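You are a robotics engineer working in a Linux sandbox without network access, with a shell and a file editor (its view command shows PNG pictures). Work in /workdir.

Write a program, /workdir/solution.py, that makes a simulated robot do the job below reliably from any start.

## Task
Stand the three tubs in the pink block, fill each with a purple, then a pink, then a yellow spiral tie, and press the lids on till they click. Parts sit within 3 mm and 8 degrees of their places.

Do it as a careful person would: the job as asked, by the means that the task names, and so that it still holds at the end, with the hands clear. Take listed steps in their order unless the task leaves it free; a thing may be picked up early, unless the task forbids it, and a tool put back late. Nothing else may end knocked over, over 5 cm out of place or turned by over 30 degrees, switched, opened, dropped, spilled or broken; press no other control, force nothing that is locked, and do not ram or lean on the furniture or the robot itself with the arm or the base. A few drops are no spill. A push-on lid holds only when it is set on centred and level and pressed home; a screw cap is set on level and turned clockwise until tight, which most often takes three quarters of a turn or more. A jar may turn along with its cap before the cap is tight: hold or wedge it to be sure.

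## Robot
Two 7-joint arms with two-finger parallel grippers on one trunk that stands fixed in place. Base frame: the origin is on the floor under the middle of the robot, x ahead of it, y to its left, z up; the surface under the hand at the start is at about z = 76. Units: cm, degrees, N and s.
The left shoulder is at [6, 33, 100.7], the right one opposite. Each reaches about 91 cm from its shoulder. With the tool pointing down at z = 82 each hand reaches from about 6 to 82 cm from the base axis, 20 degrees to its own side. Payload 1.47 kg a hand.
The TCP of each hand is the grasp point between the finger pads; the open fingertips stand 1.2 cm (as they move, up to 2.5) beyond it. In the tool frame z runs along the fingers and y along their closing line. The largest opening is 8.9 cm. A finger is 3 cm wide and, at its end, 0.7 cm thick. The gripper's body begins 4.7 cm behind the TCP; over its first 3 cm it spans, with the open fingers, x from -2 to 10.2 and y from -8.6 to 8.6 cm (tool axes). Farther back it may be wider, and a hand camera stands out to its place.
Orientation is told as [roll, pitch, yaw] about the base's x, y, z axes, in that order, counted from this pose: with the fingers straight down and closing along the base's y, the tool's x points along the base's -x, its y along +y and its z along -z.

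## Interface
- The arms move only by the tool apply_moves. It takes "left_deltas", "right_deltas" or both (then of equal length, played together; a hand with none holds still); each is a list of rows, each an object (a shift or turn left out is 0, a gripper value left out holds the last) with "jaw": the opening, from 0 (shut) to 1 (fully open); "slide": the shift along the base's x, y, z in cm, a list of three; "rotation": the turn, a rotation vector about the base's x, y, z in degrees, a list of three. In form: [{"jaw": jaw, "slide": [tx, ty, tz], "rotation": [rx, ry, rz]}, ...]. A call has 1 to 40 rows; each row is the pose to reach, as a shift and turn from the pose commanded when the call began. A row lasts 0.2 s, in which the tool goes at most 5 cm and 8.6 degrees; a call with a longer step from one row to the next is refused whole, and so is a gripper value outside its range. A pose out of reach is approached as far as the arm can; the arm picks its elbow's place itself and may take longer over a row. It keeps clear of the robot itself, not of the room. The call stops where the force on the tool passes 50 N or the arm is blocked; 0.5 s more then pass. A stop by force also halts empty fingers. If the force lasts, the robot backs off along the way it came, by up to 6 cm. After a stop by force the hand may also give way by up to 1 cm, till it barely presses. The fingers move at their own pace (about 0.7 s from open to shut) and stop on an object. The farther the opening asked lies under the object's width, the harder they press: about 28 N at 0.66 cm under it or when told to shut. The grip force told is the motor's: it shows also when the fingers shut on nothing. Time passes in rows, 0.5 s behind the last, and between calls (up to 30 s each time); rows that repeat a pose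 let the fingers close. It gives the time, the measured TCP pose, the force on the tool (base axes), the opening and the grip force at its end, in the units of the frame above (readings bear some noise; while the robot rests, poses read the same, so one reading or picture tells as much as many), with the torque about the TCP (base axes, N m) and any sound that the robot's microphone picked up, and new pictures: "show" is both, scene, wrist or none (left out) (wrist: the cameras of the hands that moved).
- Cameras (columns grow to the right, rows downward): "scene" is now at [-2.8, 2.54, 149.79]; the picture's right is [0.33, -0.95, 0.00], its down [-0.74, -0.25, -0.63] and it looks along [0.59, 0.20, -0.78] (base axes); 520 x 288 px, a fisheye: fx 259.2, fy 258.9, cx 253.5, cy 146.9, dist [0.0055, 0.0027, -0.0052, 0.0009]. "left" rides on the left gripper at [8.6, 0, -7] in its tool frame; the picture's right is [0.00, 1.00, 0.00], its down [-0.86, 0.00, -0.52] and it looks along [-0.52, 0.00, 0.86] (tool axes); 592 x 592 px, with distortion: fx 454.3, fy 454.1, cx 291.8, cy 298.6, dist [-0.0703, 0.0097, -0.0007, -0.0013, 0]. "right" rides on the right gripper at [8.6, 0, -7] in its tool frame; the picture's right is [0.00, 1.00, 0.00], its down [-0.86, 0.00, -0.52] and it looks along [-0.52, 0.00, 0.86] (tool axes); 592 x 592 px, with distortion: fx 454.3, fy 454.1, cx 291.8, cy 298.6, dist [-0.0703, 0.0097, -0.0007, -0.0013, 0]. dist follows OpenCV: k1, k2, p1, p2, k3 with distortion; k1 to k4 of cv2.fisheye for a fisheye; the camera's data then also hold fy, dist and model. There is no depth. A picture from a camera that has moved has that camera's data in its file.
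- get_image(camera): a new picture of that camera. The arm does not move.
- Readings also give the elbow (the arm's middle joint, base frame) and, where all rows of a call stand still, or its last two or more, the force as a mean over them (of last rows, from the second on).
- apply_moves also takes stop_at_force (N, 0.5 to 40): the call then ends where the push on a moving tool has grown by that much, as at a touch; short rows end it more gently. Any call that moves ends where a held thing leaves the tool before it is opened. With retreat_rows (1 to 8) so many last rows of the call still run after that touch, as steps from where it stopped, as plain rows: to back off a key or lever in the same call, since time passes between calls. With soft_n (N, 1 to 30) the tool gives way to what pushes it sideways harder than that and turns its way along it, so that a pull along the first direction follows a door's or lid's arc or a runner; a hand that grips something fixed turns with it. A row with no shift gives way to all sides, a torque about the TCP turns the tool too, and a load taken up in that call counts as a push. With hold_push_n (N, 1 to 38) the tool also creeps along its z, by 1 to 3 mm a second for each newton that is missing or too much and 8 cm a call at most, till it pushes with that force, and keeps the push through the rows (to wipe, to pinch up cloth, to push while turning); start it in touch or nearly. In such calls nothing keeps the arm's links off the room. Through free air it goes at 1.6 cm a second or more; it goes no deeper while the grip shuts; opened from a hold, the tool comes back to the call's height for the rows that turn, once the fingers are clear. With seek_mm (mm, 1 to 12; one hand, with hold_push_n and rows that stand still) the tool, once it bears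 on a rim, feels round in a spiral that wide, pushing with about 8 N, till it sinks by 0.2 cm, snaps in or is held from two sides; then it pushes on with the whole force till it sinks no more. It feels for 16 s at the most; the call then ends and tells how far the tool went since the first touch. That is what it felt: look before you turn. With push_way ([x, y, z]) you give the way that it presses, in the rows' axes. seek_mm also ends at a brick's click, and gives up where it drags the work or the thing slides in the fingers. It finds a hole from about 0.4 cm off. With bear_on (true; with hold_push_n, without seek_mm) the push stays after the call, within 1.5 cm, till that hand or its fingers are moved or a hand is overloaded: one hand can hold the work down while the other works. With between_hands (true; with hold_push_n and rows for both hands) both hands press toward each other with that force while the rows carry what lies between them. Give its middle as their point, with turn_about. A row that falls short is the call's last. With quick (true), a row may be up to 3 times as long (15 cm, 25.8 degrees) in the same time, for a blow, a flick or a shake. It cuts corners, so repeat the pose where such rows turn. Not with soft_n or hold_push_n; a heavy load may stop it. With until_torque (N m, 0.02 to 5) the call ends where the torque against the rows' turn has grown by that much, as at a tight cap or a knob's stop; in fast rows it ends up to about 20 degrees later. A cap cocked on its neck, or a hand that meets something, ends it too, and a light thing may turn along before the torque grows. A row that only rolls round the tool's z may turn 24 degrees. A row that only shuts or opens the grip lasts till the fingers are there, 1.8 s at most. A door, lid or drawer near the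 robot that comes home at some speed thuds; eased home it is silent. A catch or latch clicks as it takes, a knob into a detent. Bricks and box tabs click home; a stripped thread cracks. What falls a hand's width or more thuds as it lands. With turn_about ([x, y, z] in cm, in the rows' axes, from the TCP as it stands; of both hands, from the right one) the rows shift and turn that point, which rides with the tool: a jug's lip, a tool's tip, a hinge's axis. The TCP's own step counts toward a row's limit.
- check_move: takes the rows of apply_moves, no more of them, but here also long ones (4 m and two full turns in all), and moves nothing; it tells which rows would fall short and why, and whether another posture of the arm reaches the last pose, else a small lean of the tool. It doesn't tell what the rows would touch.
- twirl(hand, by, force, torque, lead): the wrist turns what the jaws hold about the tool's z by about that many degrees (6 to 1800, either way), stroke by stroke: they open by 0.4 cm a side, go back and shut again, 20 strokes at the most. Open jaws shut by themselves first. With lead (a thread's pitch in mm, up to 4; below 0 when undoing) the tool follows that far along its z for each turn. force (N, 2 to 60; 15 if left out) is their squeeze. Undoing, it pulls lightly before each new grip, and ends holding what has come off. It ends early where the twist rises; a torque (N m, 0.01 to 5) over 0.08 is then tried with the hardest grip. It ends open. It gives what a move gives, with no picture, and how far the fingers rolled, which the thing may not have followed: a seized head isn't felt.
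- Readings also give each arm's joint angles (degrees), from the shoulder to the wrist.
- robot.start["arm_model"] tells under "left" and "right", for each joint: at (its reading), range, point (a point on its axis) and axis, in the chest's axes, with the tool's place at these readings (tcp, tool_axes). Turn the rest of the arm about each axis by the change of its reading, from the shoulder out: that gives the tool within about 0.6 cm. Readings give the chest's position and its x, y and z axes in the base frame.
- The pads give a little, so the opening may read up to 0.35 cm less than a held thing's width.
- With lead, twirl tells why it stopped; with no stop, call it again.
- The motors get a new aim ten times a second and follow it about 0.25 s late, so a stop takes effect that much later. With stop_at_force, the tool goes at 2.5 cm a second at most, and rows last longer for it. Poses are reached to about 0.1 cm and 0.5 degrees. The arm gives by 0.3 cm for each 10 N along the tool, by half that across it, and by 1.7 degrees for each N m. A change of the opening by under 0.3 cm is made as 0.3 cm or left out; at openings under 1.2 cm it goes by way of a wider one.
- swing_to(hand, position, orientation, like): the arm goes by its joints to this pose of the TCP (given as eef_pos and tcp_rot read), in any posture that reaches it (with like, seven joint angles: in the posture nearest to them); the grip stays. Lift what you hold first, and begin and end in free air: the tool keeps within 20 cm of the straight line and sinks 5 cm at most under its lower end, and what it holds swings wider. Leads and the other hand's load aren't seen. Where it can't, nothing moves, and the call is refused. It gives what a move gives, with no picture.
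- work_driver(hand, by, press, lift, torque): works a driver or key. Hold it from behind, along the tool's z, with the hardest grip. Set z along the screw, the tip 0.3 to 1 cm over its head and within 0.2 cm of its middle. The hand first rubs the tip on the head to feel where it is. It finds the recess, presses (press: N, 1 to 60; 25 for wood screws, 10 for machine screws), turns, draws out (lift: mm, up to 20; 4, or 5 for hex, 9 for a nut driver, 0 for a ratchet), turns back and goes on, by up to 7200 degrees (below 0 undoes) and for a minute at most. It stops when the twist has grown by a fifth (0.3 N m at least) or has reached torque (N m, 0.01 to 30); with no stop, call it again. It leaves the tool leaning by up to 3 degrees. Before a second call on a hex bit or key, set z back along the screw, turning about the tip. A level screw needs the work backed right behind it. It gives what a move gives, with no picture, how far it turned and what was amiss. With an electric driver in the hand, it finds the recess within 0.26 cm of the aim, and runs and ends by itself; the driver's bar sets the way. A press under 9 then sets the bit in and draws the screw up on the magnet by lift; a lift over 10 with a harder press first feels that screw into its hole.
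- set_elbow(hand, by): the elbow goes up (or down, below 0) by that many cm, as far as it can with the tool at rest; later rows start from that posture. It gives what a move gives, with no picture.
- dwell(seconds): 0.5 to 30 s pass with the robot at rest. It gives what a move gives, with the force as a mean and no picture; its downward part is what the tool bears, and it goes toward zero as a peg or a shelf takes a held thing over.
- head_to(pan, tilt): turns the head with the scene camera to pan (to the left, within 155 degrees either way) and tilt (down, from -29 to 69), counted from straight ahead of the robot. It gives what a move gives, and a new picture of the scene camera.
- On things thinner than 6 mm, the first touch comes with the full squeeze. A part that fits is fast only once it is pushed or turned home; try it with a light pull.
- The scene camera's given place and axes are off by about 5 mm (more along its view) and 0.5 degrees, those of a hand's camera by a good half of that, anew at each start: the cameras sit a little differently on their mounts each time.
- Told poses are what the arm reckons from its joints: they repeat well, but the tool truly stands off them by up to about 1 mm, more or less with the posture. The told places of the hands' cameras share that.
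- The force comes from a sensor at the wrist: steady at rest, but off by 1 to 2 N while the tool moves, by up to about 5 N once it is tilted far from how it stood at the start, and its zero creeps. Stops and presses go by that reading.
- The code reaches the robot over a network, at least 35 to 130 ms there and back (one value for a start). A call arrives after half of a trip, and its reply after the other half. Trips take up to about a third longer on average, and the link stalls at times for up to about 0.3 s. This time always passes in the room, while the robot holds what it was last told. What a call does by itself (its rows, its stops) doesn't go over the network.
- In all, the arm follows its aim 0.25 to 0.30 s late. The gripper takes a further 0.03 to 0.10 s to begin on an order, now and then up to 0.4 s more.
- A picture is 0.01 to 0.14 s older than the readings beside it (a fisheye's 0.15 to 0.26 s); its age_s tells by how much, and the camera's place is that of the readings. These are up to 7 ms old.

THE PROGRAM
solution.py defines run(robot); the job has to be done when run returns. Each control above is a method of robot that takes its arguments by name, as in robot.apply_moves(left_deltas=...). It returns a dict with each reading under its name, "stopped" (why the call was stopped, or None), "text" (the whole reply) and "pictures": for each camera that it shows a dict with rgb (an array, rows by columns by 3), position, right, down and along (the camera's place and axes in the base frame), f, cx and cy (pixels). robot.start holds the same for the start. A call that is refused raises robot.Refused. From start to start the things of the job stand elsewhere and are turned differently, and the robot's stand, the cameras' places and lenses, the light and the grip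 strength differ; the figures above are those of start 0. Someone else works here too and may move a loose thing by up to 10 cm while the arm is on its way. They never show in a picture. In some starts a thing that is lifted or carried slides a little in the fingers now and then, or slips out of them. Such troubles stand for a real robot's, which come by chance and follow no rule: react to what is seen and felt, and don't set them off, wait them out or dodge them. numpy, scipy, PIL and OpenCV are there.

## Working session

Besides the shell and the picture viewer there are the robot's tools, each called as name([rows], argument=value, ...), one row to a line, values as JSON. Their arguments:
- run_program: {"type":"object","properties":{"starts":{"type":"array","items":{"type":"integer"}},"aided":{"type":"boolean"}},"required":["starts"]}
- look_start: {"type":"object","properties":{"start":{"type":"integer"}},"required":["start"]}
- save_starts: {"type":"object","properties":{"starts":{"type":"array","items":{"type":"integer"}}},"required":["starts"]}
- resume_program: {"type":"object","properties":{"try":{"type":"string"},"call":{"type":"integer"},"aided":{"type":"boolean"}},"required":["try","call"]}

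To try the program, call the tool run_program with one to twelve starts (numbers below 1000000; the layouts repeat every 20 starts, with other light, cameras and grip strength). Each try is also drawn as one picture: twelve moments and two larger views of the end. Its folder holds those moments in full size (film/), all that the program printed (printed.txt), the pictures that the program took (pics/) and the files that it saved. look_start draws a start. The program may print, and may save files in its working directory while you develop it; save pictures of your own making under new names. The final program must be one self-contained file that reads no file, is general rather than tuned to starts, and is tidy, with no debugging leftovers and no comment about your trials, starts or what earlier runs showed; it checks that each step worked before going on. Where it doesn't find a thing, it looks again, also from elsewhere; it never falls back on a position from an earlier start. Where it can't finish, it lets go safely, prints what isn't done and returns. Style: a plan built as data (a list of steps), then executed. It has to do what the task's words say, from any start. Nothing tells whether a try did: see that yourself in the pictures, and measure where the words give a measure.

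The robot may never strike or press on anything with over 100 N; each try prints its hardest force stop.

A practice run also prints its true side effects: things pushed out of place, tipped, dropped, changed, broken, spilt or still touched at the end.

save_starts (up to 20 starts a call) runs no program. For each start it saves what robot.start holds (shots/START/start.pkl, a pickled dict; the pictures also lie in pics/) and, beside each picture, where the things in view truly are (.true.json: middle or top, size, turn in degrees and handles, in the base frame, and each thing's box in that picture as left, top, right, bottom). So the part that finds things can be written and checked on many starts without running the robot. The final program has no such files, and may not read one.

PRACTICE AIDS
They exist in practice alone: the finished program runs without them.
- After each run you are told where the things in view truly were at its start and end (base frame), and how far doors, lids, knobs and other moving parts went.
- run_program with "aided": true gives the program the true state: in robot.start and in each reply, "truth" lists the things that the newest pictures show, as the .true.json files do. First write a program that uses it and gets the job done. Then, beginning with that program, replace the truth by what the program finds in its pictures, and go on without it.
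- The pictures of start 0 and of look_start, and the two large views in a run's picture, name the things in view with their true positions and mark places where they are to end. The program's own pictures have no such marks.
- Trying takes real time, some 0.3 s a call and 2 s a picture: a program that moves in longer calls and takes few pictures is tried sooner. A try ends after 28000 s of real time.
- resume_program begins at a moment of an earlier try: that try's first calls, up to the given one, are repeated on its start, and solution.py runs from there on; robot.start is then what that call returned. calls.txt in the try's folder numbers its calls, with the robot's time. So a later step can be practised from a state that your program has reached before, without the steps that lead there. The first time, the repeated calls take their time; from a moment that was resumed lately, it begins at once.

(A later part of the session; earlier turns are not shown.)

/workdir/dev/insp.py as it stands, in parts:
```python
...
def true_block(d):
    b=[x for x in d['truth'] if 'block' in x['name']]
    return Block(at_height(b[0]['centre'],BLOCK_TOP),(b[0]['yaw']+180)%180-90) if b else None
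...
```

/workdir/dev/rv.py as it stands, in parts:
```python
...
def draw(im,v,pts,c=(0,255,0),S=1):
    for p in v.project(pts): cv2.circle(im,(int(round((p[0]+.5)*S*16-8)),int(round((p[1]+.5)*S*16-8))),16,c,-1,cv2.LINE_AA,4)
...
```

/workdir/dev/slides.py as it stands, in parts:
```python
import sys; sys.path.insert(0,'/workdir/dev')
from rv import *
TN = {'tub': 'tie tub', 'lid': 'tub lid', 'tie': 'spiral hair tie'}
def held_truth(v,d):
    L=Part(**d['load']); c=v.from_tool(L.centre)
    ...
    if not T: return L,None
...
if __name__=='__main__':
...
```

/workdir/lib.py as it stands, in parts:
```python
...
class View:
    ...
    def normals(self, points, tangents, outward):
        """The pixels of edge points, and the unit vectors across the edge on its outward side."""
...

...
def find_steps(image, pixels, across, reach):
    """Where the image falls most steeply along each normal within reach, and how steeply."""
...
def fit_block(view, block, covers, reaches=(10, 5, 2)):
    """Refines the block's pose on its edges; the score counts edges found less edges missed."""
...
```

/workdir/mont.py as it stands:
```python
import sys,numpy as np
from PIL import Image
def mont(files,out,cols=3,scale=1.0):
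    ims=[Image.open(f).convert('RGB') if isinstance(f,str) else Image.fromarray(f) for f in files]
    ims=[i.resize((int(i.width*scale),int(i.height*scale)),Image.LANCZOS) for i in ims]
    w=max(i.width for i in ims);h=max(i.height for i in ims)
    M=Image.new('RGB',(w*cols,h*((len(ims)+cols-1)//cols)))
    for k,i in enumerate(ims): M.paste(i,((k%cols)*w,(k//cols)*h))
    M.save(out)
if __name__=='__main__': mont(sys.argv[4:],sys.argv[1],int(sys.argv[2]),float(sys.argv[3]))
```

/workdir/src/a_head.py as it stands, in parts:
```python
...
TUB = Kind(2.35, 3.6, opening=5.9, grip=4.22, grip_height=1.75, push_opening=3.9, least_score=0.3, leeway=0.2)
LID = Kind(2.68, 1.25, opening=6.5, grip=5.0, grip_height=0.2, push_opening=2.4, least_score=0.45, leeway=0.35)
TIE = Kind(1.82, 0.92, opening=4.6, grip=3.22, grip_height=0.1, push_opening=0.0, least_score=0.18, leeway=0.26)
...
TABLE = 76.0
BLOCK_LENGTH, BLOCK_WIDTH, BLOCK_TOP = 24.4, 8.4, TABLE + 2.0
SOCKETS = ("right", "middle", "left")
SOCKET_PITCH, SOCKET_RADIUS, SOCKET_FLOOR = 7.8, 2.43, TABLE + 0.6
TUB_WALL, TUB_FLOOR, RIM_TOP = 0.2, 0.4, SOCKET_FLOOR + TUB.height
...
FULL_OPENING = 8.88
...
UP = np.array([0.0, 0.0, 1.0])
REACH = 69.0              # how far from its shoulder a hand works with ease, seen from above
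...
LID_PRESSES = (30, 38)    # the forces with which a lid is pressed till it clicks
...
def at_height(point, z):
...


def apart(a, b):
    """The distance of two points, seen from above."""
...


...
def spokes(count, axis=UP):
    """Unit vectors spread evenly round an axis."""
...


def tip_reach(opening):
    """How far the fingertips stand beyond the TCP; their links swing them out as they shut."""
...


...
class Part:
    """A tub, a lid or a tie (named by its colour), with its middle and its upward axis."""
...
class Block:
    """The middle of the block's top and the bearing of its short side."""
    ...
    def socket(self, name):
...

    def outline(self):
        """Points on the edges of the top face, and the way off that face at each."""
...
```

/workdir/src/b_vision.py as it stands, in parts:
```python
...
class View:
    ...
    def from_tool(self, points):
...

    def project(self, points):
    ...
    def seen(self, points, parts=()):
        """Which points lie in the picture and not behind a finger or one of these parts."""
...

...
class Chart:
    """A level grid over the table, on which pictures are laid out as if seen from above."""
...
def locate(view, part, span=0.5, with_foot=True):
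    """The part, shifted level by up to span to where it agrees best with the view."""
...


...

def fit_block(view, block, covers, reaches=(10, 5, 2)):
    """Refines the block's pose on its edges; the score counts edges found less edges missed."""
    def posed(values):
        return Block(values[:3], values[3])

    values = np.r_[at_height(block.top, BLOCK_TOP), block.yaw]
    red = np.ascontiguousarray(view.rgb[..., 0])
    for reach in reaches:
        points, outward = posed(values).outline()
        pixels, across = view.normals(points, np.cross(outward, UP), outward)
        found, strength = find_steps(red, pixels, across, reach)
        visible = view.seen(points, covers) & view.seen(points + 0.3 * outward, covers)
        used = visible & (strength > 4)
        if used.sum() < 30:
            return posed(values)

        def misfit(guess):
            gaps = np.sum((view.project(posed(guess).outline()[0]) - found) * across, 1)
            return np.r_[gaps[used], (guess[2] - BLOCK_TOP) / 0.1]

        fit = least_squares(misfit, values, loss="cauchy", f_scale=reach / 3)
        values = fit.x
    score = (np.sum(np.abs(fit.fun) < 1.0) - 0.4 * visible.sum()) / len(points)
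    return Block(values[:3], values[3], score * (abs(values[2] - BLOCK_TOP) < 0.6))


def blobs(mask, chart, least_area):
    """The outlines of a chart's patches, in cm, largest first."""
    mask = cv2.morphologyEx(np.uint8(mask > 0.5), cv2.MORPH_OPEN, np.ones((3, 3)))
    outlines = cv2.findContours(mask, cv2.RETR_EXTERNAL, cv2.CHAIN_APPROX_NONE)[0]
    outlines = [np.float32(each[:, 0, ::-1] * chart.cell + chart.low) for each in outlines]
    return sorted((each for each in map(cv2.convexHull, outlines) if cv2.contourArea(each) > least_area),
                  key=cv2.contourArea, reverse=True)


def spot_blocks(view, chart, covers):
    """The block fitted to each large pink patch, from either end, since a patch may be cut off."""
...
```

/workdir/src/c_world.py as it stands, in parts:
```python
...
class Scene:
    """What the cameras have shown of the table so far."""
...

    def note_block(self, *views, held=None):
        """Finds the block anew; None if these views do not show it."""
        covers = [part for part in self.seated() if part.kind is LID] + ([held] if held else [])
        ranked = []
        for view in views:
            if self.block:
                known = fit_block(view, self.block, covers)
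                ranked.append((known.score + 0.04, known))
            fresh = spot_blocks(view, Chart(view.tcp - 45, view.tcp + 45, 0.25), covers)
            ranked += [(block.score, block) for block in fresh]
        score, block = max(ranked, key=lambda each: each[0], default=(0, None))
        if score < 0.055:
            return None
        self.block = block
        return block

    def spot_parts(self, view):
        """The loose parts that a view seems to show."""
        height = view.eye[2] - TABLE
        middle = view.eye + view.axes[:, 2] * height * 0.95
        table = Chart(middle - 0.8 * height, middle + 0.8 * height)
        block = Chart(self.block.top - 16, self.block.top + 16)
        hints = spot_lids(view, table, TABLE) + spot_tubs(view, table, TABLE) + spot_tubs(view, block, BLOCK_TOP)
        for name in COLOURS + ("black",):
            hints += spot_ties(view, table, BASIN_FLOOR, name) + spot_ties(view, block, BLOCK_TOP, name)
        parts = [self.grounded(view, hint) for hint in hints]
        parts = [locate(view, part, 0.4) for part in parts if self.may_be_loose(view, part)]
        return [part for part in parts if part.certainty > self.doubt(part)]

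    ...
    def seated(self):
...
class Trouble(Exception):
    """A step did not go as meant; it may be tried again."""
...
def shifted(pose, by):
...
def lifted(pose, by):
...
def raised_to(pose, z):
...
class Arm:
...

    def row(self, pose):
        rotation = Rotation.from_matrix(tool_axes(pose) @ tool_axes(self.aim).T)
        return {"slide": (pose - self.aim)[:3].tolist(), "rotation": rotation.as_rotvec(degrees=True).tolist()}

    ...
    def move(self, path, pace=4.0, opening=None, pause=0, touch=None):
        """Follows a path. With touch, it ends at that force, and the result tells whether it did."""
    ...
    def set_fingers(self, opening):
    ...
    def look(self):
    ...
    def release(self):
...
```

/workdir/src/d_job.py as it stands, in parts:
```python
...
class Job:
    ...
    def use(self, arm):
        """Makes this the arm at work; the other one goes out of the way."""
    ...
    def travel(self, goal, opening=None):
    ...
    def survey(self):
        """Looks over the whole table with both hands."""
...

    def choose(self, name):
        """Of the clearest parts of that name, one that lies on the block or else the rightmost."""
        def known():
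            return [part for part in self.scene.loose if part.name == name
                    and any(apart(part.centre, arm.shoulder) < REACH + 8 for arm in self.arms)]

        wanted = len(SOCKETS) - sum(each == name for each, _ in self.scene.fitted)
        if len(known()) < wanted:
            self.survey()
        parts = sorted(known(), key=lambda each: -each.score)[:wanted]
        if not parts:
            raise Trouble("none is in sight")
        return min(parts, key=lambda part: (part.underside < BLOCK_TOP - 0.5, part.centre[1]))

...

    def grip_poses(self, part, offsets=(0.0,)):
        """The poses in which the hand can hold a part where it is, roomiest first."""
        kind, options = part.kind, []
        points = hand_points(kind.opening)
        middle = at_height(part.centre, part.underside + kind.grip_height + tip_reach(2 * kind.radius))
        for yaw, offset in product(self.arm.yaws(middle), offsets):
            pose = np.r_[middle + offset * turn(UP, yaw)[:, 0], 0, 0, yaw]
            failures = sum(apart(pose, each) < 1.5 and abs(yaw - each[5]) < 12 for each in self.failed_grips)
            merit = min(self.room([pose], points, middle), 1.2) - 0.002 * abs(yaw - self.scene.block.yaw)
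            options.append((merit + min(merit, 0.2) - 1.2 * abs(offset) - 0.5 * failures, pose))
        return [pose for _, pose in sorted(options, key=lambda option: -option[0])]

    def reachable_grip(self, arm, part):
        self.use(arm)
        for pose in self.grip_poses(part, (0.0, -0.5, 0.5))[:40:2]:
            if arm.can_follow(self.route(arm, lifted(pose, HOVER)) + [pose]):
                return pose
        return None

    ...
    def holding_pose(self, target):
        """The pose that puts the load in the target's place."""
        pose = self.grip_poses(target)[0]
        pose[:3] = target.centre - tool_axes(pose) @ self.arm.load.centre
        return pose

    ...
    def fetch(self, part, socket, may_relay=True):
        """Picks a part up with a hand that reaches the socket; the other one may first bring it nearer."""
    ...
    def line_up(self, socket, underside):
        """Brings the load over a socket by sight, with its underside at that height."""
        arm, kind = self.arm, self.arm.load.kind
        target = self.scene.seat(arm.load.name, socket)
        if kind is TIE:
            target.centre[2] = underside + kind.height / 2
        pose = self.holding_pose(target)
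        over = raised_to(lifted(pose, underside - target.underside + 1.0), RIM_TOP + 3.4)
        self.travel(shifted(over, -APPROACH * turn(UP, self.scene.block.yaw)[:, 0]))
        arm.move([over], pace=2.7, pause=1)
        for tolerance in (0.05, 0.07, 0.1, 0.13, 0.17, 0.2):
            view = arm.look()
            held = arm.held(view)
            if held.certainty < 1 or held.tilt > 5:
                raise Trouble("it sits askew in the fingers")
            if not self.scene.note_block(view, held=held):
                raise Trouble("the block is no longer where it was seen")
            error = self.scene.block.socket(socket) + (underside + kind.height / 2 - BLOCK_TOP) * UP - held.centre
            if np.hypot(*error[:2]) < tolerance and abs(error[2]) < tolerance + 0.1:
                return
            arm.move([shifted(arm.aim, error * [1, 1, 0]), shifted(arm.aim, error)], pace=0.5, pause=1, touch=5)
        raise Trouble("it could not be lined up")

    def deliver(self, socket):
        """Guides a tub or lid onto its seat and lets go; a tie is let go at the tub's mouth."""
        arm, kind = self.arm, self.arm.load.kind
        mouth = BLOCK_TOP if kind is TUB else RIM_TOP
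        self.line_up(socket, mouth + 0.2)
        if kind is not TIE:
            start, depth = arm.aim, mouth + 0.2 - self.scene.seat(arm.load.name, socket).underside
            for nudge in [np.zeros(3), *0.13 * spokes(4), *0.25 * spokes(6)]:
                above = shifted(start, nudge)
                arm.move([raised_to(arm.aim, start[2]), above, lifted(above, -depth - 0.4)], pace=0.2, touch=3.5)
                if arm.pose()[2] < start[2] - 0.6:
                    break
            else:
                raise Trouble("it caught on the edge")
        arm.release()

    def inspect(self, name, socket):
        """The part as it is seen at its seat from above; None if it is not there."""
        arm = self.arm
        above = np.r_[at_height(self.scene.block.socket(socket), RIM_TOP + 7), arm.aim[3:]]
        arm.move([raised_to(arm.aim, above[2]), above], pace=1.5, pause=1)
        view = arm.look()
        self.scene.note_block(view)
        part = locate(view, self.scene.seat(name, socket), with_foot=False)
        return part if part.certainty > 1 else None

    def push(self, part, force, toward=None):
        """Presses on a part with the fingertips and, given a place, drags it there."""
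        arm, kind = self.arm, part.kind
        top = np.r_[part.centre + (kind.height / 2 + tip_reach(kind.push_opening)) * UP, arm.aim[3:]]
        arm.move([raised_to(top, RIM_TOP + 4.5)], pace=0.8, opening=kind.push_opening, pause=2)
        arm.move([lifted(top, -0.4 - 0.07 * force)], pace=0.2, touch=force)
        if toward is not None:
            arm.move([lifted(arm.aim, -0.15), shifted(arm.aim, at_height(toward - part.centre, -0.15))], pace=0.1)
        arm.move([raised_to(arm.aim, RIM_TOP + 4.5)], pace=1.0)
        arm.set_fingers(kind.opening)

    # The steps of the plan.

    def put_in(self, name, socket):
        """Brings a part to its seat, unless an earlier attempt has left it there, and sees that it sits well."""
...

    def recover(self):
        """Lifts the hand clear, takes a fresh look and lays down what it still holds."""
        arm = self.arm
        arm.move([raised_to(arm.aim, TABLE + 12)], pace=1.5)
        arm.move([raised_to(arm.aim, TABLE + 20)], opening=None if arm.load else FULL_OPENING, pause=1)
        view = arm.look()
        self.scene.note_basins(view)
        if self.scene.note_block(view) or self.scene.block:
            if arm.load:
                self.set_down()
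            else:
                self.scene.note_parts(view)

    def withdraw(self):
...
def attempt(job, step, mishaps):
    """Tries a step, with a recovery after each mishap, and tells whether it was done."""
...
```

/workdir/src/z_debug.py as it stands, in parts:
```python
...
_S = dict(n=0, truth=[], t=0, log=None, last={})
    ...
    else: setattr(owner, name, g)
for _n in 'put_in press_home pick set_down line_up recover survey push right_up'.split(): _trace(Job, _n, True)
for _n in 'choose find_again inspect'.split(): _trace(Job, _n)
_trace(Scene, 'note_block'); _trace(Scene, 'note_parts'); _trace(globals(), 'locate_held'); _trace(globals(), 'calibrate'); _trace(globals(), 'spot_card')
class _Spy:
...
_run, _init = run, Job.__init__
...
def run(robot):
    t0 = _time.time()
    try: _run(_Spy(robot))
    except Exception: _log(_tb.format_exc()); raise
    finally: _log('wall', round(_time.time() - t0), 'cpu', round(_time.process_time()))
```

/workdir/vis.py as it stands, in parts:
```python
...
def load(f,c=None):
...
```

```bash
cd /workdir && sed -n '/press_home ( lid left/,$p' runs/012_start12/log.txt | grep -v "pic\|note_" | sed 's/q \[[^]]*\]//' | cut -c1-175 | grep -v "F \[[-0-9.]*, [-0-9.]*, -\?0\.[0-9]\] o [68]" | head -32; echo; grep -h snap runs/01[12]*/log.txt | sed 's/q \[[^]]*\]//; s/(left hand): the force on the tool//' | cut -c1-150 | head -40
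```

```text
[292 414.3] >> press_home ( lid left)
[294 415.7] inspect -> <lid [56.6  21.49 80.48] s0.69 t0.0 err[0.2  0.09 0.08] ttilt 16>
[294 415.7] >> push ( <lid [56.61 21.54 80.48] s1.00 t0.0 err[0.21 0.14 0.08] ttilt 16> 30)
[295 417.8]    mv l 6 [56.45, 21.51, 84.57] [0.2, -0.1, 48.9] F [0.2, -0.1, 0.0] o 2.37 0.0   
[296 421.4]    mv l 19 [56.87, 21.61, 83.83] [0.1, -0.8, 49.1] F [-0.9, 0.5, 3.9] o 2.41 0.3  stopped in row 15 (left hand): the force on the tool changed by as much as was as
[297 422.2]    mv l 1 [56.86, 21.61, 84.52] [0.0, -0.7, 49.1] F [0.2, -0.2, -0.1] o 2.37 0.1   
[300 425.0] inspect -> <lid [56.7  21.45 80.47] s0.68 t0.0 err[0.2  0.05 0.07] ttilt 16>
[300 425.0] >> push ( <lid [56.64 21.53 80.47] s1.00 t0.0 err[0.14 0.13 0.07] ttilt 16> 38)
[301 427.1]    mv l 6 [56.67, 21.54, 84.57] [0.0, -0.7, 49.1] F [0.3, -0.2, 0.0] o 2.41 0.0   
[302 431.1]    mv l 21 [57.15, 21.54, 83.81] [0.2, -2.1, 49.4] F [-0.9, 0.6, 4.0] o 2.33 0.3  stopped in row 17 (left hand): the force on the tool changed by as much as was as
[303 431.9]    mv l 1 [57.11, 21.55, 84.5] [0.0, -2.0, 49.4] F [0.3, 0.1, -0.1] o 2.29 0.0   
[304 433.3] !! press_home it did not click
[304 433.3] >> recover ()
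[307 435.7] >> press_home ( lid left)
[309 438.3] inspect -> <lid [56.83 21.48 80.47] s0.70 t0.0 err[0.23 0.08 0.07] ttilt 15>
[309 438.3] >> push ( <lid [56.65 21.52 80.47] s1.00 t0.0 err[0.05 0.12 0.07] ttilt 15> 30)
[310 440.5]    mv l 6 [56.59, 21.59, 84.54] [0.0, -2.0, 49.4] F [0.2, 0.0, 0.0] o 2.37 0.0   
[311 444.1]    mv l 19 [56.97, 21.66, 83.78] [0.2, -3.0, 49.7] F [-2.2, 0.6, 3.9] o 2.41 0.8  stopped in row 15 (left hand): the force on the tool changed by as much as was as
[312 444.8]    mv l 1 [56.96, 21.67, 84.52] [0.0, -2.9, 49.7] F [0.2, 0.0, -0.2] o 2.37 0.1   
[315 447.6] inspect -> <lid [56.9  21.58 80.52] s0.72 t0.0 err[0.2  0.08 0.12] ttilt 14>
[315 447.6] >> push ( <lid [56.66 21.47 80.52] s1.00 t0.0 err[-0.04 -0.03  0.12] ttilt 14> 38)
[316 449.7]    mv l 6 [56.65, 21.5, 84.52] [-0.1, -2.9, 49.7] F [0.3, 0.0, -0.2] o 2.41 0.1   
[317 453.3]    mv l 21 [56.88, 21.56, 83.16] [-0.1, -3.3, 49.8] F [0.3, 0.5, 2.9] o 2.41 0.1  stopped in row 15 (left hand): the force on the tool changed by as much as was as
[318 454.3]    mv l 2 [56.65, 21.46, 84.53] [-0.1, -3.2, 49.7] F [0.3, -0.1, -0.1] o 2.41 0.0   
[320 458.3] wall 699 cpu 47

[240 306.0]    mv l 17 [57.4, 13.97, 83.11] [0.2, 0.2, 13.4] F [-1.7, 1.2, 2.9] o 2.4 0.1  stopped in row 17  changed by as much as was asked; the  sn
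[255 325.6]    mv l 2 [59.29, 21.66, 81.79] [-0.3, -0.3, 26.0] F [-0.1, 0.0, -0.1] o 6.28 0.0   snap
[280 360.5]    mv l 17 [61.81, 29.08, 83.11] [-0.1, -0.1, 26.0] F [-2.5, 0.2, 3.8] o 2.4 0.6  stopped in row 17  changed by as much as was asked; the 
[244 313.8]    mv l 17 [52.8, 4.45, 83.1] [0.2, 0.3, 26.6] F [-0.9, 1.1, 2.5] o 2.18 0.5  stopped in row 17  changed by as much as was asked; the  sna
[279 367.1]    mv l 17 [53.23, 12.08, 83.1] [0.0, -0.2, 38.1] F [-0.9, 0.6, 3.0] o 2.41 0.1  stopped in row 17  changed by as much as was asked; the  
[298 393.5]    mv l 17 [53.43, 19.67, 83.1] [0.0, 0.1, 38.8] F [-0.1, -0.1, 2.3] o 1.43 0.4  stopped in row 16  changed by as much as was asked; the  
[243 308.0]    mv l 17 [55.95, 11.47, 83.09] [0.0, -0.1, -9.3] F [-1.8, 0.8, 3.4] o 2.39 0.0  stopped in row 17  changed by as much as was asked; the 
[268 340.2]    mv l 17 [53.72, 19.01, 83.07] [0.2, 0.1, 57.4] F [-2.3, 0.7, 3.5] o 2.43 0.2  stopped in row 16  changed by as much as was asked; the  
[303 392.8]    mv l 17 [51.18, 25.99, 83.08] [0.1, 0.2, 57.8] F [-3.0, 0.1, 4.7] o 2.43 1.1  stopped in row 15  changed by as much as was asked; the  
[251 324.2]    mv l 17 [52.86, 9.41, 83.12] [0.1, 0.0, 27.1] F [-1.3, 1.6, 3.4] o 2.37 0.4  stopped in row 16  changed by as much as was asked; the  s
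[286 380.2]    mv l 17 [53.07, 17.15, 83.1] [0.4, 0.0, 39.6] F [-1.6, 0.8, 3.6] o 2.44 1.0  stopped in row 16  changed by as much as was asked; the  s
[305 406.6]    mv l 17 [52.57, 24.58, 83.12] [0.0, 0.0, 40.4] F [-2.7, 0.5, 4.1] o 2.44 0.6  stopped in row 16  changed by as much as was asked; the  
[241 315.4]    mv l 2 [50.66, 7.21, 82.01] [0.1, -0.2, 28.1] F [0.1, -0.2, 0.6] o 6.36 0.1   snap
[274 370.4]    mv l 2 [51.04, 15.16, 81.88] [0.0, -0.1, 40.2] F [-0.1, -0.2, 0.3] o 6.32 0.0   snap
[297 404.1]    mv l 17 [50.88, 22.44, 83.18] [0.0, -0.4, 37.2] F [-0.5, -0.2, 2.6] o 2.31 0.2  stopped in row 14  changed by as much as was asked; the
[249 344.1]    mv l 17 [58.07, 3.98, 83.07] [0.3, -0.2, 28.5] F [-2.2, 0.5, 2.4] o 2.44 0.2  stopped in row 17  changed by as much as was asked; the  
[268 371.5]    mv l 17 [57.94, 11.8, 83.06] [-0.1, -0.2, 40.1] F [-1.4, 0.2, 2.7] o 2.37 0.1  stopped in row 17  changed by as much as was asked; the 
[303 428.7]    mv l 17 [58.09, 19.21, 83.08] [0.0, -0.2, 39.2] F [-1.8, 0.3, 2.6] o 2.39 0.2  stopped in row 17  changed by as much as was asked; the 
[257 337.1]    mv r 17 [51.63, 7.58, 83.14] [0.0, -0.3, -36.5] F [-0.1, -0.5, 3.0] o 2.28 0.4  stopped in row 17 (right hand): the force on the tool c
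[281 372.8]    mv l 17 [53.0, 15.08, 83.2] [0.2, -0.2, 29.4] F [-1.2, 0.1, 3.1] o 2.28 0.8  stopped in row 16  changed by as much as was asked; the  s
[300 400.1]    mv l 17 [54.35, 22.76, 83.18] [-0.3, -0.2, 29.8] F [-0.4, -0.2, 4.2] o 2.35 0.0  stopped in row 15  changed by as much as was asked; th
[277 365.3]    mv l 17 [49.23, 5.77, 83.13] [0.2, -0.2, 29.7] F [-1.6, 1.5, 3.9] o 2.38 0.9  stopped in row 16  changed by as much as was asked; the  
[296 391.8]    mv l 17 [49.03, 13.62, 83.14] [0.0, 0.0, 41.7] F [-1.1, 0.1, 2.8] o 2.38 0.9  stopped in row 15  changed by as much as was asked; the  
[315 417.8]    mv l 17 [48.6, 21.02, 83.13] [0.1, 0.1, 42.8] F [-1.2, 0.5, 3.8] o 2.45 0.8  stopped in row 15  changed by as much as was asked; the  s
[242 348.7]    mv l 21 [59.78, 6.45, 83.04] [0.1, -0.1, 39.6] F [-1.5, 0.9, 3.2] o 2.33 0.7  stopped in row 20  changed by as much as was asked; the  
[266 380.7]    mv l 2 [58.01, 13.73, 84.68] [-0.3, 0.1, 50.1] F [0.4, -0.1, -0.2] o 2.37 0.0   snap
[317 453.3]    mv l 21 [56.88, 21.56, 83.16] [-0.1, -3.3, 49.8] F [0.3, 0.5, 2.9] o 2.41 0.1  stopped in row 15  changed by as much as was asked; the 
[286 449.8]    mv l 21 [63.87, 7.69, 83.15] [-0.5, -0.1, 26.6] F [-0.8, -0.2, 3.5] o 2.41 0.2  stopped in row 21  changed by as much as was asked; the
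[309 483.6]    mv l 21 [63.58, 15.67, 83.16] [0.1, -0.1, 37.4] F [-1.0, 1.0, 3.0] o 2.41 0.2  stopped in row 19  changed by as much as was asked; the 
[332 517.8]    mv l 21 [64.26, 23.22, 83.15] [-0.2, -0.3, 36.4] F [-2.4, -0.5, 4.3] o 2.38 0.2  stopped in row 21  changed by as much as was asked; th
[255 363.3]    mv l 21 [54.05, 7.22, 83.13] [0.2, -0.1, 21.7] F [-1.9, 0.9, 3.6] o 2.31 0.7  stopped in row 19  changed by as much as was asked; the  
[280 396.9]    mv l 21 [55.16, 15.15, 83.14] [0.2, -0.2, 30.0] F [-1.2, 0.8, 3.1] o 2.37 0.3  stopped in row 18  changed by as much as was asked; the 
[305 430.1]    mv l 21 [56.26, 22.85, 83.12] [-0.2, 0.2, 30.4] F [-0.7, 0.2, 3.0] o 2.39 0.1  stopped in row 17  changed by as much as was asked; the 
```

```bash
cd /workdir && grep -h snap runs/010*/log.txt | cut -c1-60,170-; grep -h "note_block\|put_in ( lid\|locate_held -> <lid\|inspect -> <lid" runs/012_start12/log.txt | sed -n '/put_in ( lid right/,$p' | cut -c1-110 | head -34; python3 - <<'E'
import re,glob,numpy as np
for f in sorted(glob.glob('/workdir/runs/01[12]*/log.txt')):
    z=[float(m[1].split()[2]) for l in open(f) for m in [re.search(r'note_block -> <block \[(.*)\]',l)] if m]
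    print(f[14:25],np.percentile(z,[0,5,50,95,100]).round(2),end=';')
E
```

```text
[255 327.2]    mv l 2 [53.86, 7.31, 81.94] [0.2, 0.2, 22.1] 
[240 338.3]    mv l 12 [59.03, 10.01, 83.02] [0.0, -0.1, 34.
[221 317.7] >> put_in ( lid right)
[232 333.0] locate_held -> <lid [59.69  6.63 82.02] s0.84 t0.0 err[ 0.09 -0.07  0.02] ttilt 0>
[232 333.0] note_block -> <block [58.24 14.29 78.  ] 9.8 s0.15>
[234 334.9] locate_held -> <lid [59.56  6.6  80.93] s0.84 t0.7 err[ 0.06 -0.1  -0.07] ttilt 0>
[234 334.9] note_block -> <block [58.24 14.28 77.96] 9.9 s0.14>
[238 340.5] note_block -> <block [58.24 14.29 77.96] 9.8 s0.24>
[238 340.5] inspect -> <lid [59.65  6.62 79.95] s0.75 t0.0 err[ 0.05 -0.08 -0.15] ttilt 0>
[240 341.9] note_block -> <block [58.23 14.29 77.96] 9.8 s0.24>
[240 341.9] inspect -> <lid [59.65  6.62 79.96] s0.78 t0.0 err[ 0.05 -0.08 -0.14] ttilt 0>
[244 351.1] >> put_in ( lid middle)
[255 365.2] locate_held -> <lid [58.31 14.32 81.88] s0.80 t1.2 err[ 0.01 -0.08 -0.12] ttilt 1>
[255 365.2] note_block -> <block [58.24 14.34 77.93] 10.0 s0.16>
[257 367.3] locate_held -> <lid [58.18 14.29 81.02] s0.82 t0.0 err[ 0.08 -0.11  0.02] ttilt 1>
[257 367.3] note_block -> <block [58.26 14.35 77.94] 9.9 s0.16>
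[259 369.2] locate_held -> <lid [58.3  14.43 80.98] s0.81 t0.5 err[ 0.1  -0.07 -0.02] ttilt 1>
[259 369.2] note_block -> <block [58.26 14.36 77.94] 9.9 s0.16>
[263 374.7] note_block -> <block [58.04 13.77 78.39] 9.9 s0.14>
[263 374.7] inspect -> <lid [58.1  14.18 80.39] s0.52 t0.0 err[-0.1  -0.32  0.29] ttilt 0>
[269 383.5] note_block -> None
[269 383.5] inspect -> <lid [58.12 14.16 80.39] s0.54 t0.0 err[-0.08 -0.34  0.29] ttilt 0>
[271 384.9] note_block -> <block [58.01 13.69 78.44] 9.9 s0.17>
[271 384.9] inspect -> <lid [58.09 14.11 80.44] s0.51 t0.0 err[-0.11 -0.39  0.34] ttilt 0>
[275 393.9] >> put_in ( lid left)
[286 407.4] locate_held -> <lid [56.66 21.51 81.91] s0.84 t0.9 err[ 0.06 -0.09  0.01] ttilt 0>
[286 407.4] note_block -> <block [57.89 13.76 78.48] 10.0 s0.05>
[288 409.3] locate_held -> <lid [56.54 21.43 81.56] s0.86 t0.6 err[ 0.04 -0.07 -0.04] ttilt 0>
[288 409.3] note_block -> <block [57.85 13.72 78.51] 10.0 s0.05>
[292 414.3] note_block -> <block [57.95 13.83 78.51] 9.9 s0.11>
[292 414.3] inspect -> <lid [56.61 21.48 80.5 ] s0.67 t0.0 err[0.21 0.08 0.1 ] ttilt 16>
[294 415.7] note_block -> <block [57.96 13.85 78.49] 9.9 s0.16>
[294 415.7] inspect -> <lid [56.6  21.49 80.48] s0.69 t0.0 err[0.2  0.09 0.08] ttilt 16>
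[300 425.0] note_block -> <block [57.98 13.85 78.47] 9.9 s0.15>
[300 425.0] inspect -> <lid [56.7  21.45 80.47] s0.68 t0.0 err[0.2  0.05 0.07] ttilt 16>
[307 435.7] note_block -> <block [58.08 13.99 78.46] 9.8 s0.22>
011_start10 [77.91 77.93 78.   78.05 78.05];011_start11 [77.87 77.91 77.97 78.08 78.53];011_start13 [77.9  77.92 77.96 77.99 78.47];011_start3/ [77.97 77.98 78.02 78.06 78.58];011_start5/ [77.98 78.   78.09 78.12 78.59];011_start6/ [77.91 77.91 77.96 77.99 78.46];011_start8/ [77.91 77.92 78.06 78.11 78.13];011_start9/ [77.98 78.02 78.07 78.11 78.52];012_start12 [77.92 77.94 77.97 78.5  78.53];012_start14 [78.03 78.03 78.08 78.11 78.14];012_start2/ [77.94 77.96 78.02 78.05 78.06];
```

```bash
cd /workdir && cat > /tmp/a.py <<'E'
import sys; sys.path.insert(0,'/workdir/dev')
from insp import *
from mont import mont
ims=[]
for n in (263,269):
    v,d=ld('012_start12',n); B=true_block(d); im=d['pic']['rgb'].copy()
    b=fit_block(v,B,[]); print(b)
    points,outward=b.outline(); px,ac=v.normals(points,np.cross(outward,UP),outward); found,st=find_steps(np.ascontiguousarray(v.rgb[...,0]),px,ac,2)
    ok=(st>4)&(np.linalg.norm(found-px,axis=1)<1)
    draw(im,v,points[ok]); draw(im,v,points[~ok],(255,0,0)); draw(im,v,Block(np.array([58.04,13.77,78.39]),9.9).outline()[0],(0,0,255)); ims.append(im)
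ims.append(ld('012_start12',294)[1]['pic']['rgb'])
mont(ims,'/tmp/m.png',3,0.9)
E
python3 /tmp/a.py
```

```text
Block(top=array([58.12, 14.15, 78.06]), yaw=np.float64(9.175235363917354), score=np.float64(-0.021830985915492967))
Block(top=array([58.25, 14.26, 77.96]), yaw=np.float64(9.828719112782693), score=np.float64(0.12042253521126757))
```

View /tmp/m.png

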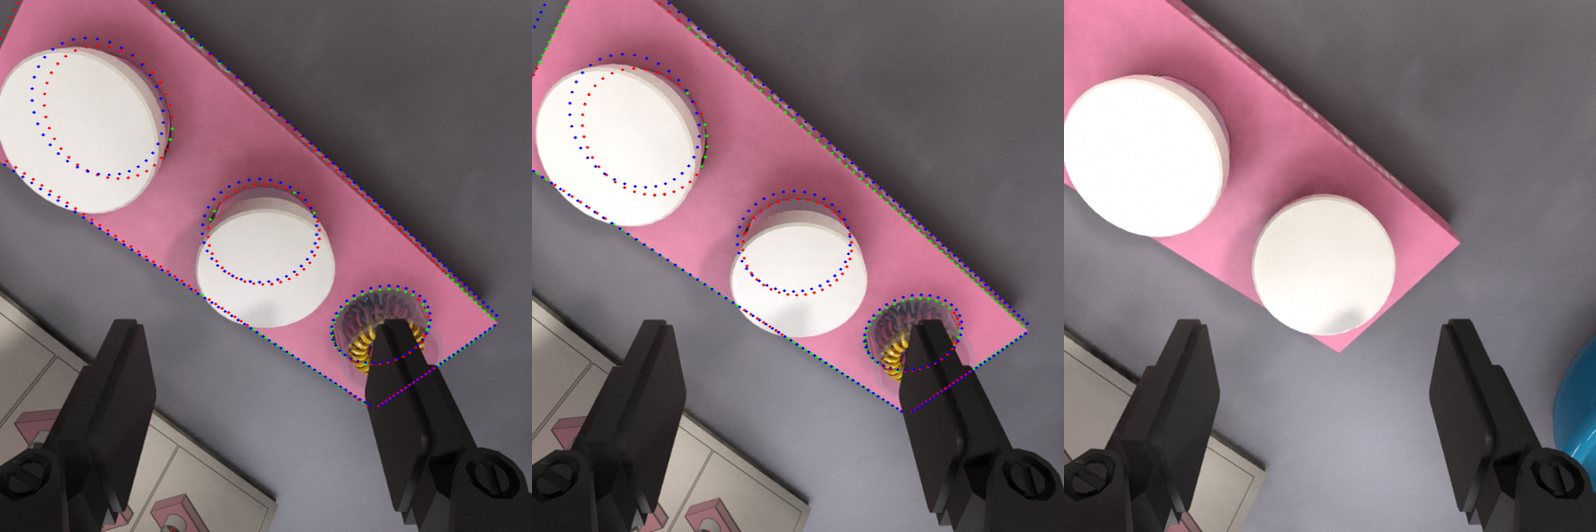

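```bash
cd /workdir && python3 - <<'E'
p='/workdir/src/b_vision.py'; s=open(p).read()
a=s.index('def fit_block'); b=s.index('def blobs')
s=s[:a]+'''def block_edges(view, block, covers, reach):
    """Searches near the block's outline: the edges found, their normals, which are sound and which in sight."""
    points, outward = block.outline()
    pixels, across = view.normals(points, np.cross(outward, UP), outward)
    found, strength = find_steps(np.ascontiguousarray(view.rgb[..., 0]), pixels, across, reach)
    # A side that is seen almost edge-on has its foot too close to its top to tell them apart.
    side_width = np.sum((view.project(points + (TABLE - BLOCK_TOP) * UP) - pixels) * across, 1)
    visible = view.seen(points, covers) & view.seen(points + 0.3 * outward, covers)
    visible &= (side_width < 1) | (side_width > 12)
    return found, across, visible & (strength > 4), visible


def fit_block(view, block, covers, reaches):
    """Refines the block's pose on its edges; the score counts edges found less edges missed."""
    values = start = np.r_[at_height(block.top, BLOCK_TOP), block.yaw]
    for reach in reaches:
        found, across, used, visible = block_edges(view, Block(values[:3], values[3]), covers, reach)
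        if used.sum() < 30:
            return Block(values[:3], values[3])

        def gaps(guess):
            return np.sum((view.project(Block(guess[:3], guess[3]).outline()[0]) - found) * across, 1)[used]

        def misfit(guess):
            scaled = 3 * gaps(guess) / reach
            return np.r_[np.sign(scaled) * np.sqrt(np.log1p(scaled ** 2)), (guess - start) / [0.3, 0.3, 0.04, 1.0]]

        values = least_squares(misfit, values).x
    score = (np.sum(np.abs(gaps(values)) < 1.0) - 0.4 * visible.sum()) / len(visible)
    return Block(values[:3], values[3], score * (abs(values[2] - BLOCK_TOP) < 0.3))


'''+s[b:]
open(p,'w').write(s)
p='/workdir/src/c_world.py'; s=open(p).read()
a=s.index('    def note_block'); b=s.index('    def spot_parts')
s=s[:a]+'''    def note_block(self, *views, cover=None):
        """Finds the block anew, first of all where it was; None if these views do not show it."""
        covers = [part for part in self.seated() if part.kind is LID] + ([cover] if cover else [])
        ranked = []
        for view in views:
            known = [fit_block(view, self.block, covers, reaches) for reaches in ((4, 2), (10, 5, 2)) if self.block]
            fresh = spot_blocks(view, Chart(view.tcp - 45, view.tcp + 45, 0.25), covers)
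            ranked += [(block.score + 0.05, block) for block in known] + [(block.score, block) for block in fresh]
        score, block = max(ranked, key=lambda each: each[0], default=(0, None))
        if score < 0.07:
            return None
        self.block = block
        return block

'''+s[b:]
s=s.replace('''    def row(self, pose):''','''    def upright_at(self, point):
        """The pose at a point with the fingers straight down and the present yaw."""
        return np.r_[point, 0, 0, self.aim[5]]

    def row(self, pose):''')
open(p,'w').write(s)
p='/workdir/src/d_job.py'; s=open(p).read()
s=s.replace('held=held','cover=held')
s=s.replace('''    def grip_poses(self, part, offsets=(0.0,)):
        """The poses in which the hand can hold a part where it is, roomiest first."""''','''    def grip_poses(self, part, ample, offsets=(0.0,)):
        """The poses for holding a part where it is: first those with ample room that are square to the block."""''')
s=s.replace("points, middle), 1.2)","points, middle), ample)").replace("self.grip_poses(part, (0.0, -0.5, 0.5))","self.grip_poses(part, 1.2, (0.0, -0.5, 0.5))").replace("self.grip_poses(target)[0]","self.grip_poses(target, 0.35)[0]")
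s=s.replace('''    def choose(self, name):
        """Of the clearest parts of that name, one that lies on the block or else the rightmost."""
        def known():
            return [part for part in self.scene.loose if part.name == name
                    and any(apart(part.centre, arm.shoulder) < REACH + 8 for arm in self.arms)]

        wanted = len(SOCKETS) - sum(each == name for each, _ in self.scene.fitted)
        if len(known()) < wanted:
            self.survey()
        parts = sorted(known(), key=lambda each: -each.score)[:wanted]
        if not parts:''','''    def stock(self, name):
        """The clearest loose parts of that name, as many as are still wanted, and how many are missing."""
        wanted = len(SOCKETS) - sum(each == name for each, _ in self.scene.fitted)
        parts = [part for part in self.scene.loose if part.name == name
                 and any(apart(part.centre, arm.shoulder) < REACH + 8 for arm in self.arms)]
        parts = sorted(parts, key=lambda each: -each.score)[:wanted]
        return parts, wanted - len(parts)

    def choose(self, name):
        """A part of that name that lies on the block, or else the rightmost one."""
        parts, missing = self.stock(name)
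        if missing:
            self.survey()
            parts, _ = self.stock(name)
        if not parts:''')
a=s.index('    def deliver'); b=s.index('    def recover')
s=s[:a]+'''    def deliver(self, socket):
        """Guides a tub or lid onto its seat and lets go; a tie is let go at the tub's mouth."""
        arm, kind = self.arm, self.arm.load.kind
        underside = (BLOCK_TOP if kind is TUB else RIM_TOP) + 0.2
        self.line_up(socket, underside)
        if kind is not TIE:
            start, depth = arm.aim, underside - self.scene.seat(arm.load.name, socket).underside
            for nudge in [np.zeros(3), *0.13 * spokes(4), *0.25 * spokes(6)]:
                above = shifted(start, nudge)
                arm.move([raised_to(arm.aim, start[2]), above, lifted(above, -depth - 0.3)], pace=0.2, touch=3.5)
                if arm.pose()[2] < start[2] - 0.7:
                    break
            else:
                raise Trouble("it caught on the edge")
        arm.release()

    def inspect(self, name, socket):
        """The part as it is seen at its seat from above; None if it is not there."""
        arm = self.arm
        above = arm.upright_at(at_height(self.scene.block.socket(socket), RIM_TOP + 7))
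        arm.move([raised_to(arm.aim, above[2]), above], pace=1.5, pause=1)
        view = arm.look()
        self.scene.note_block(view, cover=self.scene.seat(name, socket) if name == "lid" else None)
        part = locate(view, self.scene.seat(name, socket), with_foot=False)
        return part if part.certainty > 1 else None

    def push(self, part, force, toward=None):
        """Presses on a part with the fingertips, and may drag it; tells how much higher it stood than thought."""
        arm, kind = self.arm, part.kind
        top = arm.upright_at(part.centre + (kind.height / 2 + tip_reach(kind.push_opening)) * UP)
        arm.move([raised_to(top, RIM_TOP + 5)], pace=0.8, opening=kind.push_opening, pause=2)
        arm.move([lifted(top, -0.4 - 0.07 * force)], pace=0.2, touch=force)
        proud = arm.pose()[2] - top[2]
        if toward is not None:
            arm.move([lifted(arm.aim, -0.15), shifted(arm.aim, at_height(toward - part.centre, -0.15))], pace=0.1)
        arm.move([raised_to(arm.aim, RIM_TOP + 5)], pace=1.0)
        arm.set_fingers(kind.opening)
        return proud

    def gather(self, seat):
        """Closes the fingers round a seat from two ways, which centres whatever lies askew on it."""
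        arm = self.arm
        square = arm.upright_at(at_height(seat.centre, RIM_TOP + 1.3))
        for swing, opening in ((90, FULL_OPENING), (0, 7.3)):
            pose = square + [0, 0, 0, 0, 0, swing * arm.sign]
            arm.move([lifted(pose, 5)], opening=opening, pause=2)
            if not arm.move([pose], pace=0.4, touch=4):
                arm.set_fingers(2 * max(seat.kind.radius, TUB.radius) + 0.1)
                arm.set_fingers(opening)
            arm.move([lifted(pose, 5)], pace=1.5)

    def settle(self, name, socket):
        """Sees whether a part sits in its place, and helps it there if it does not."""
        for tries_left in (2, 1, 0):
            part, seat = self.inspect(name, socket), self.scene.seat(name, socket)
            if part and apart(part.centre, seat.centre) < seat.kind.leeway + 0.04 * (2 - tries_left):
                if seat.kind is not LID or self.push(seat, 3) < 0.4:
                    return True
            if part and seat.kind is TIE and tries_left:
                self.push(part, 3, toward=seat.centre)
            elif tries_left == 2:
                self.gather(seat)
            elif tries_left == 1:
                self.push(seat, 4)
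        return False

    # The steps of the plan.

    def put_in(self, name, socket):
        """Brings a part to its seat, unless it was lost right there on an earlier attempt."""
        _, missing = self.stock(name)
        lost_here = missing and apart(self.arm.aim, self.scene.block.socket(socket)) < SOCKET_PITCH / 2
        if not (lost_here and self.settle(name, socket)):
            self.fetch(self.choose(name), socket)
            self.arm.sounds = ""
            self.deliver(socket)
            if not self.settle(name, socket):
                raise Trouble("it does not sit in its place")
        self.scene.fitted.append((name, socket))

    def press_home(self, name, socket):
        for force in LID_PRESSES:
            self.push(self.scene.seat(name, socket), force)
            if "snap" in self.arm.sounds and self.inspect(name, socket):
                return
        raise Trouble("it did not click")

'''+s[b:]
open(p,'w').write(s)
p='/workdir/src/z_debug.py'; s=open(p).read()
s=s.replace("push right_up","gather right_up").replace("'choose find_again inspect'","'choose find_again inspect push'")
s=s.replace('''    try: _run(_Spy(robot))
''','''    try:
        _run(_Spy(robot))
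        if '_after' in globals(): _after(_S['job'])
''')
open(p,'w').write(s)
E
cat > dev/x_pull.py <<'E'
def _after(job):
    job.use(job.arms[1]); arm=job.arm; out=[]
    for k in SOCKETS:
        seat=job.scene.seat('lid',k); pose=job.grip_poses(seat,0.35)[0]
        job.travel(lifted(pose,4),6.3); arm.move([lifted(pose,0.1)],pace=1); arm.set_fingers(5.1); arm.move([lifted(pose,0.7)],pace=0.3); arm.look()
        out.append([t['centre'][2] for t in _S['truth'] if t['name'] in ('tie tub','tub lid') and apart(t['centre'],seat.centre)<1])
        arm.move([lifted(pose,0.1)],pace=0.2); arm.set_fingers(6.3); arm.move([lifted(pose,4)],pace=1.5)
    print('pull',out); job.withdraw()
E
./build.sh; sed -i 's/held=h/cover=h/' dev/rel.py; cat > /tmp/a.py <<'E'
import sys; sys.path.insert(0,'/workdir/dev')
from insp import *
from multiprocessing import Pool
def one(f):
    v,d=ld('',f); B=true_block(d)
    if not B: return
    k=min(SOCKETS,key=lambda k:apart(B.socket(k),v.tcp))
    if apart(B.socket(k),v.tcp)>3 or v.tcp[2]>100: return
    sc=Scene(); rng=np.random.default_rng(len(f)+int(f[-7:-4])); sc.block=Block(B.top+rng.normal(0,.1,3),B.yaw); sc.fitted=d['fitted']
    cov=None
    if d['load']: L=Part(**d['load']); cov=Part(L.name,v.from_tool(L.centre))
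    elif len(sc.fitted)>=12: cov=sc.seat('lid',k)
    b=sc.note_block(v,cover=cov)
    return (f[14:],b.score,b.socket(k)-B.socket(k)) if b else (f[14:],0,np.zeros(3))
R=[r for r in Pool(2).map(one,sorted(glob.glob('/workdir/runs/01[12]*/v0[23]*.pkl'))) if r]
print(len(R),np.percentile([r[1] for r in R],[0,2,10,50]),np.std([r[2] for r in R],0))
for r in R:
    if r[1]<0.04 or abs(r[2]).max()>0.25: print(r)
E
time python3 /tmp/a.py
```

```text
209 [0.05 0.06 0.08 0.16] [0.07 0.09 0.05]
real	0m50.129s
user	1m33.506s
sys	0m3.018s
```

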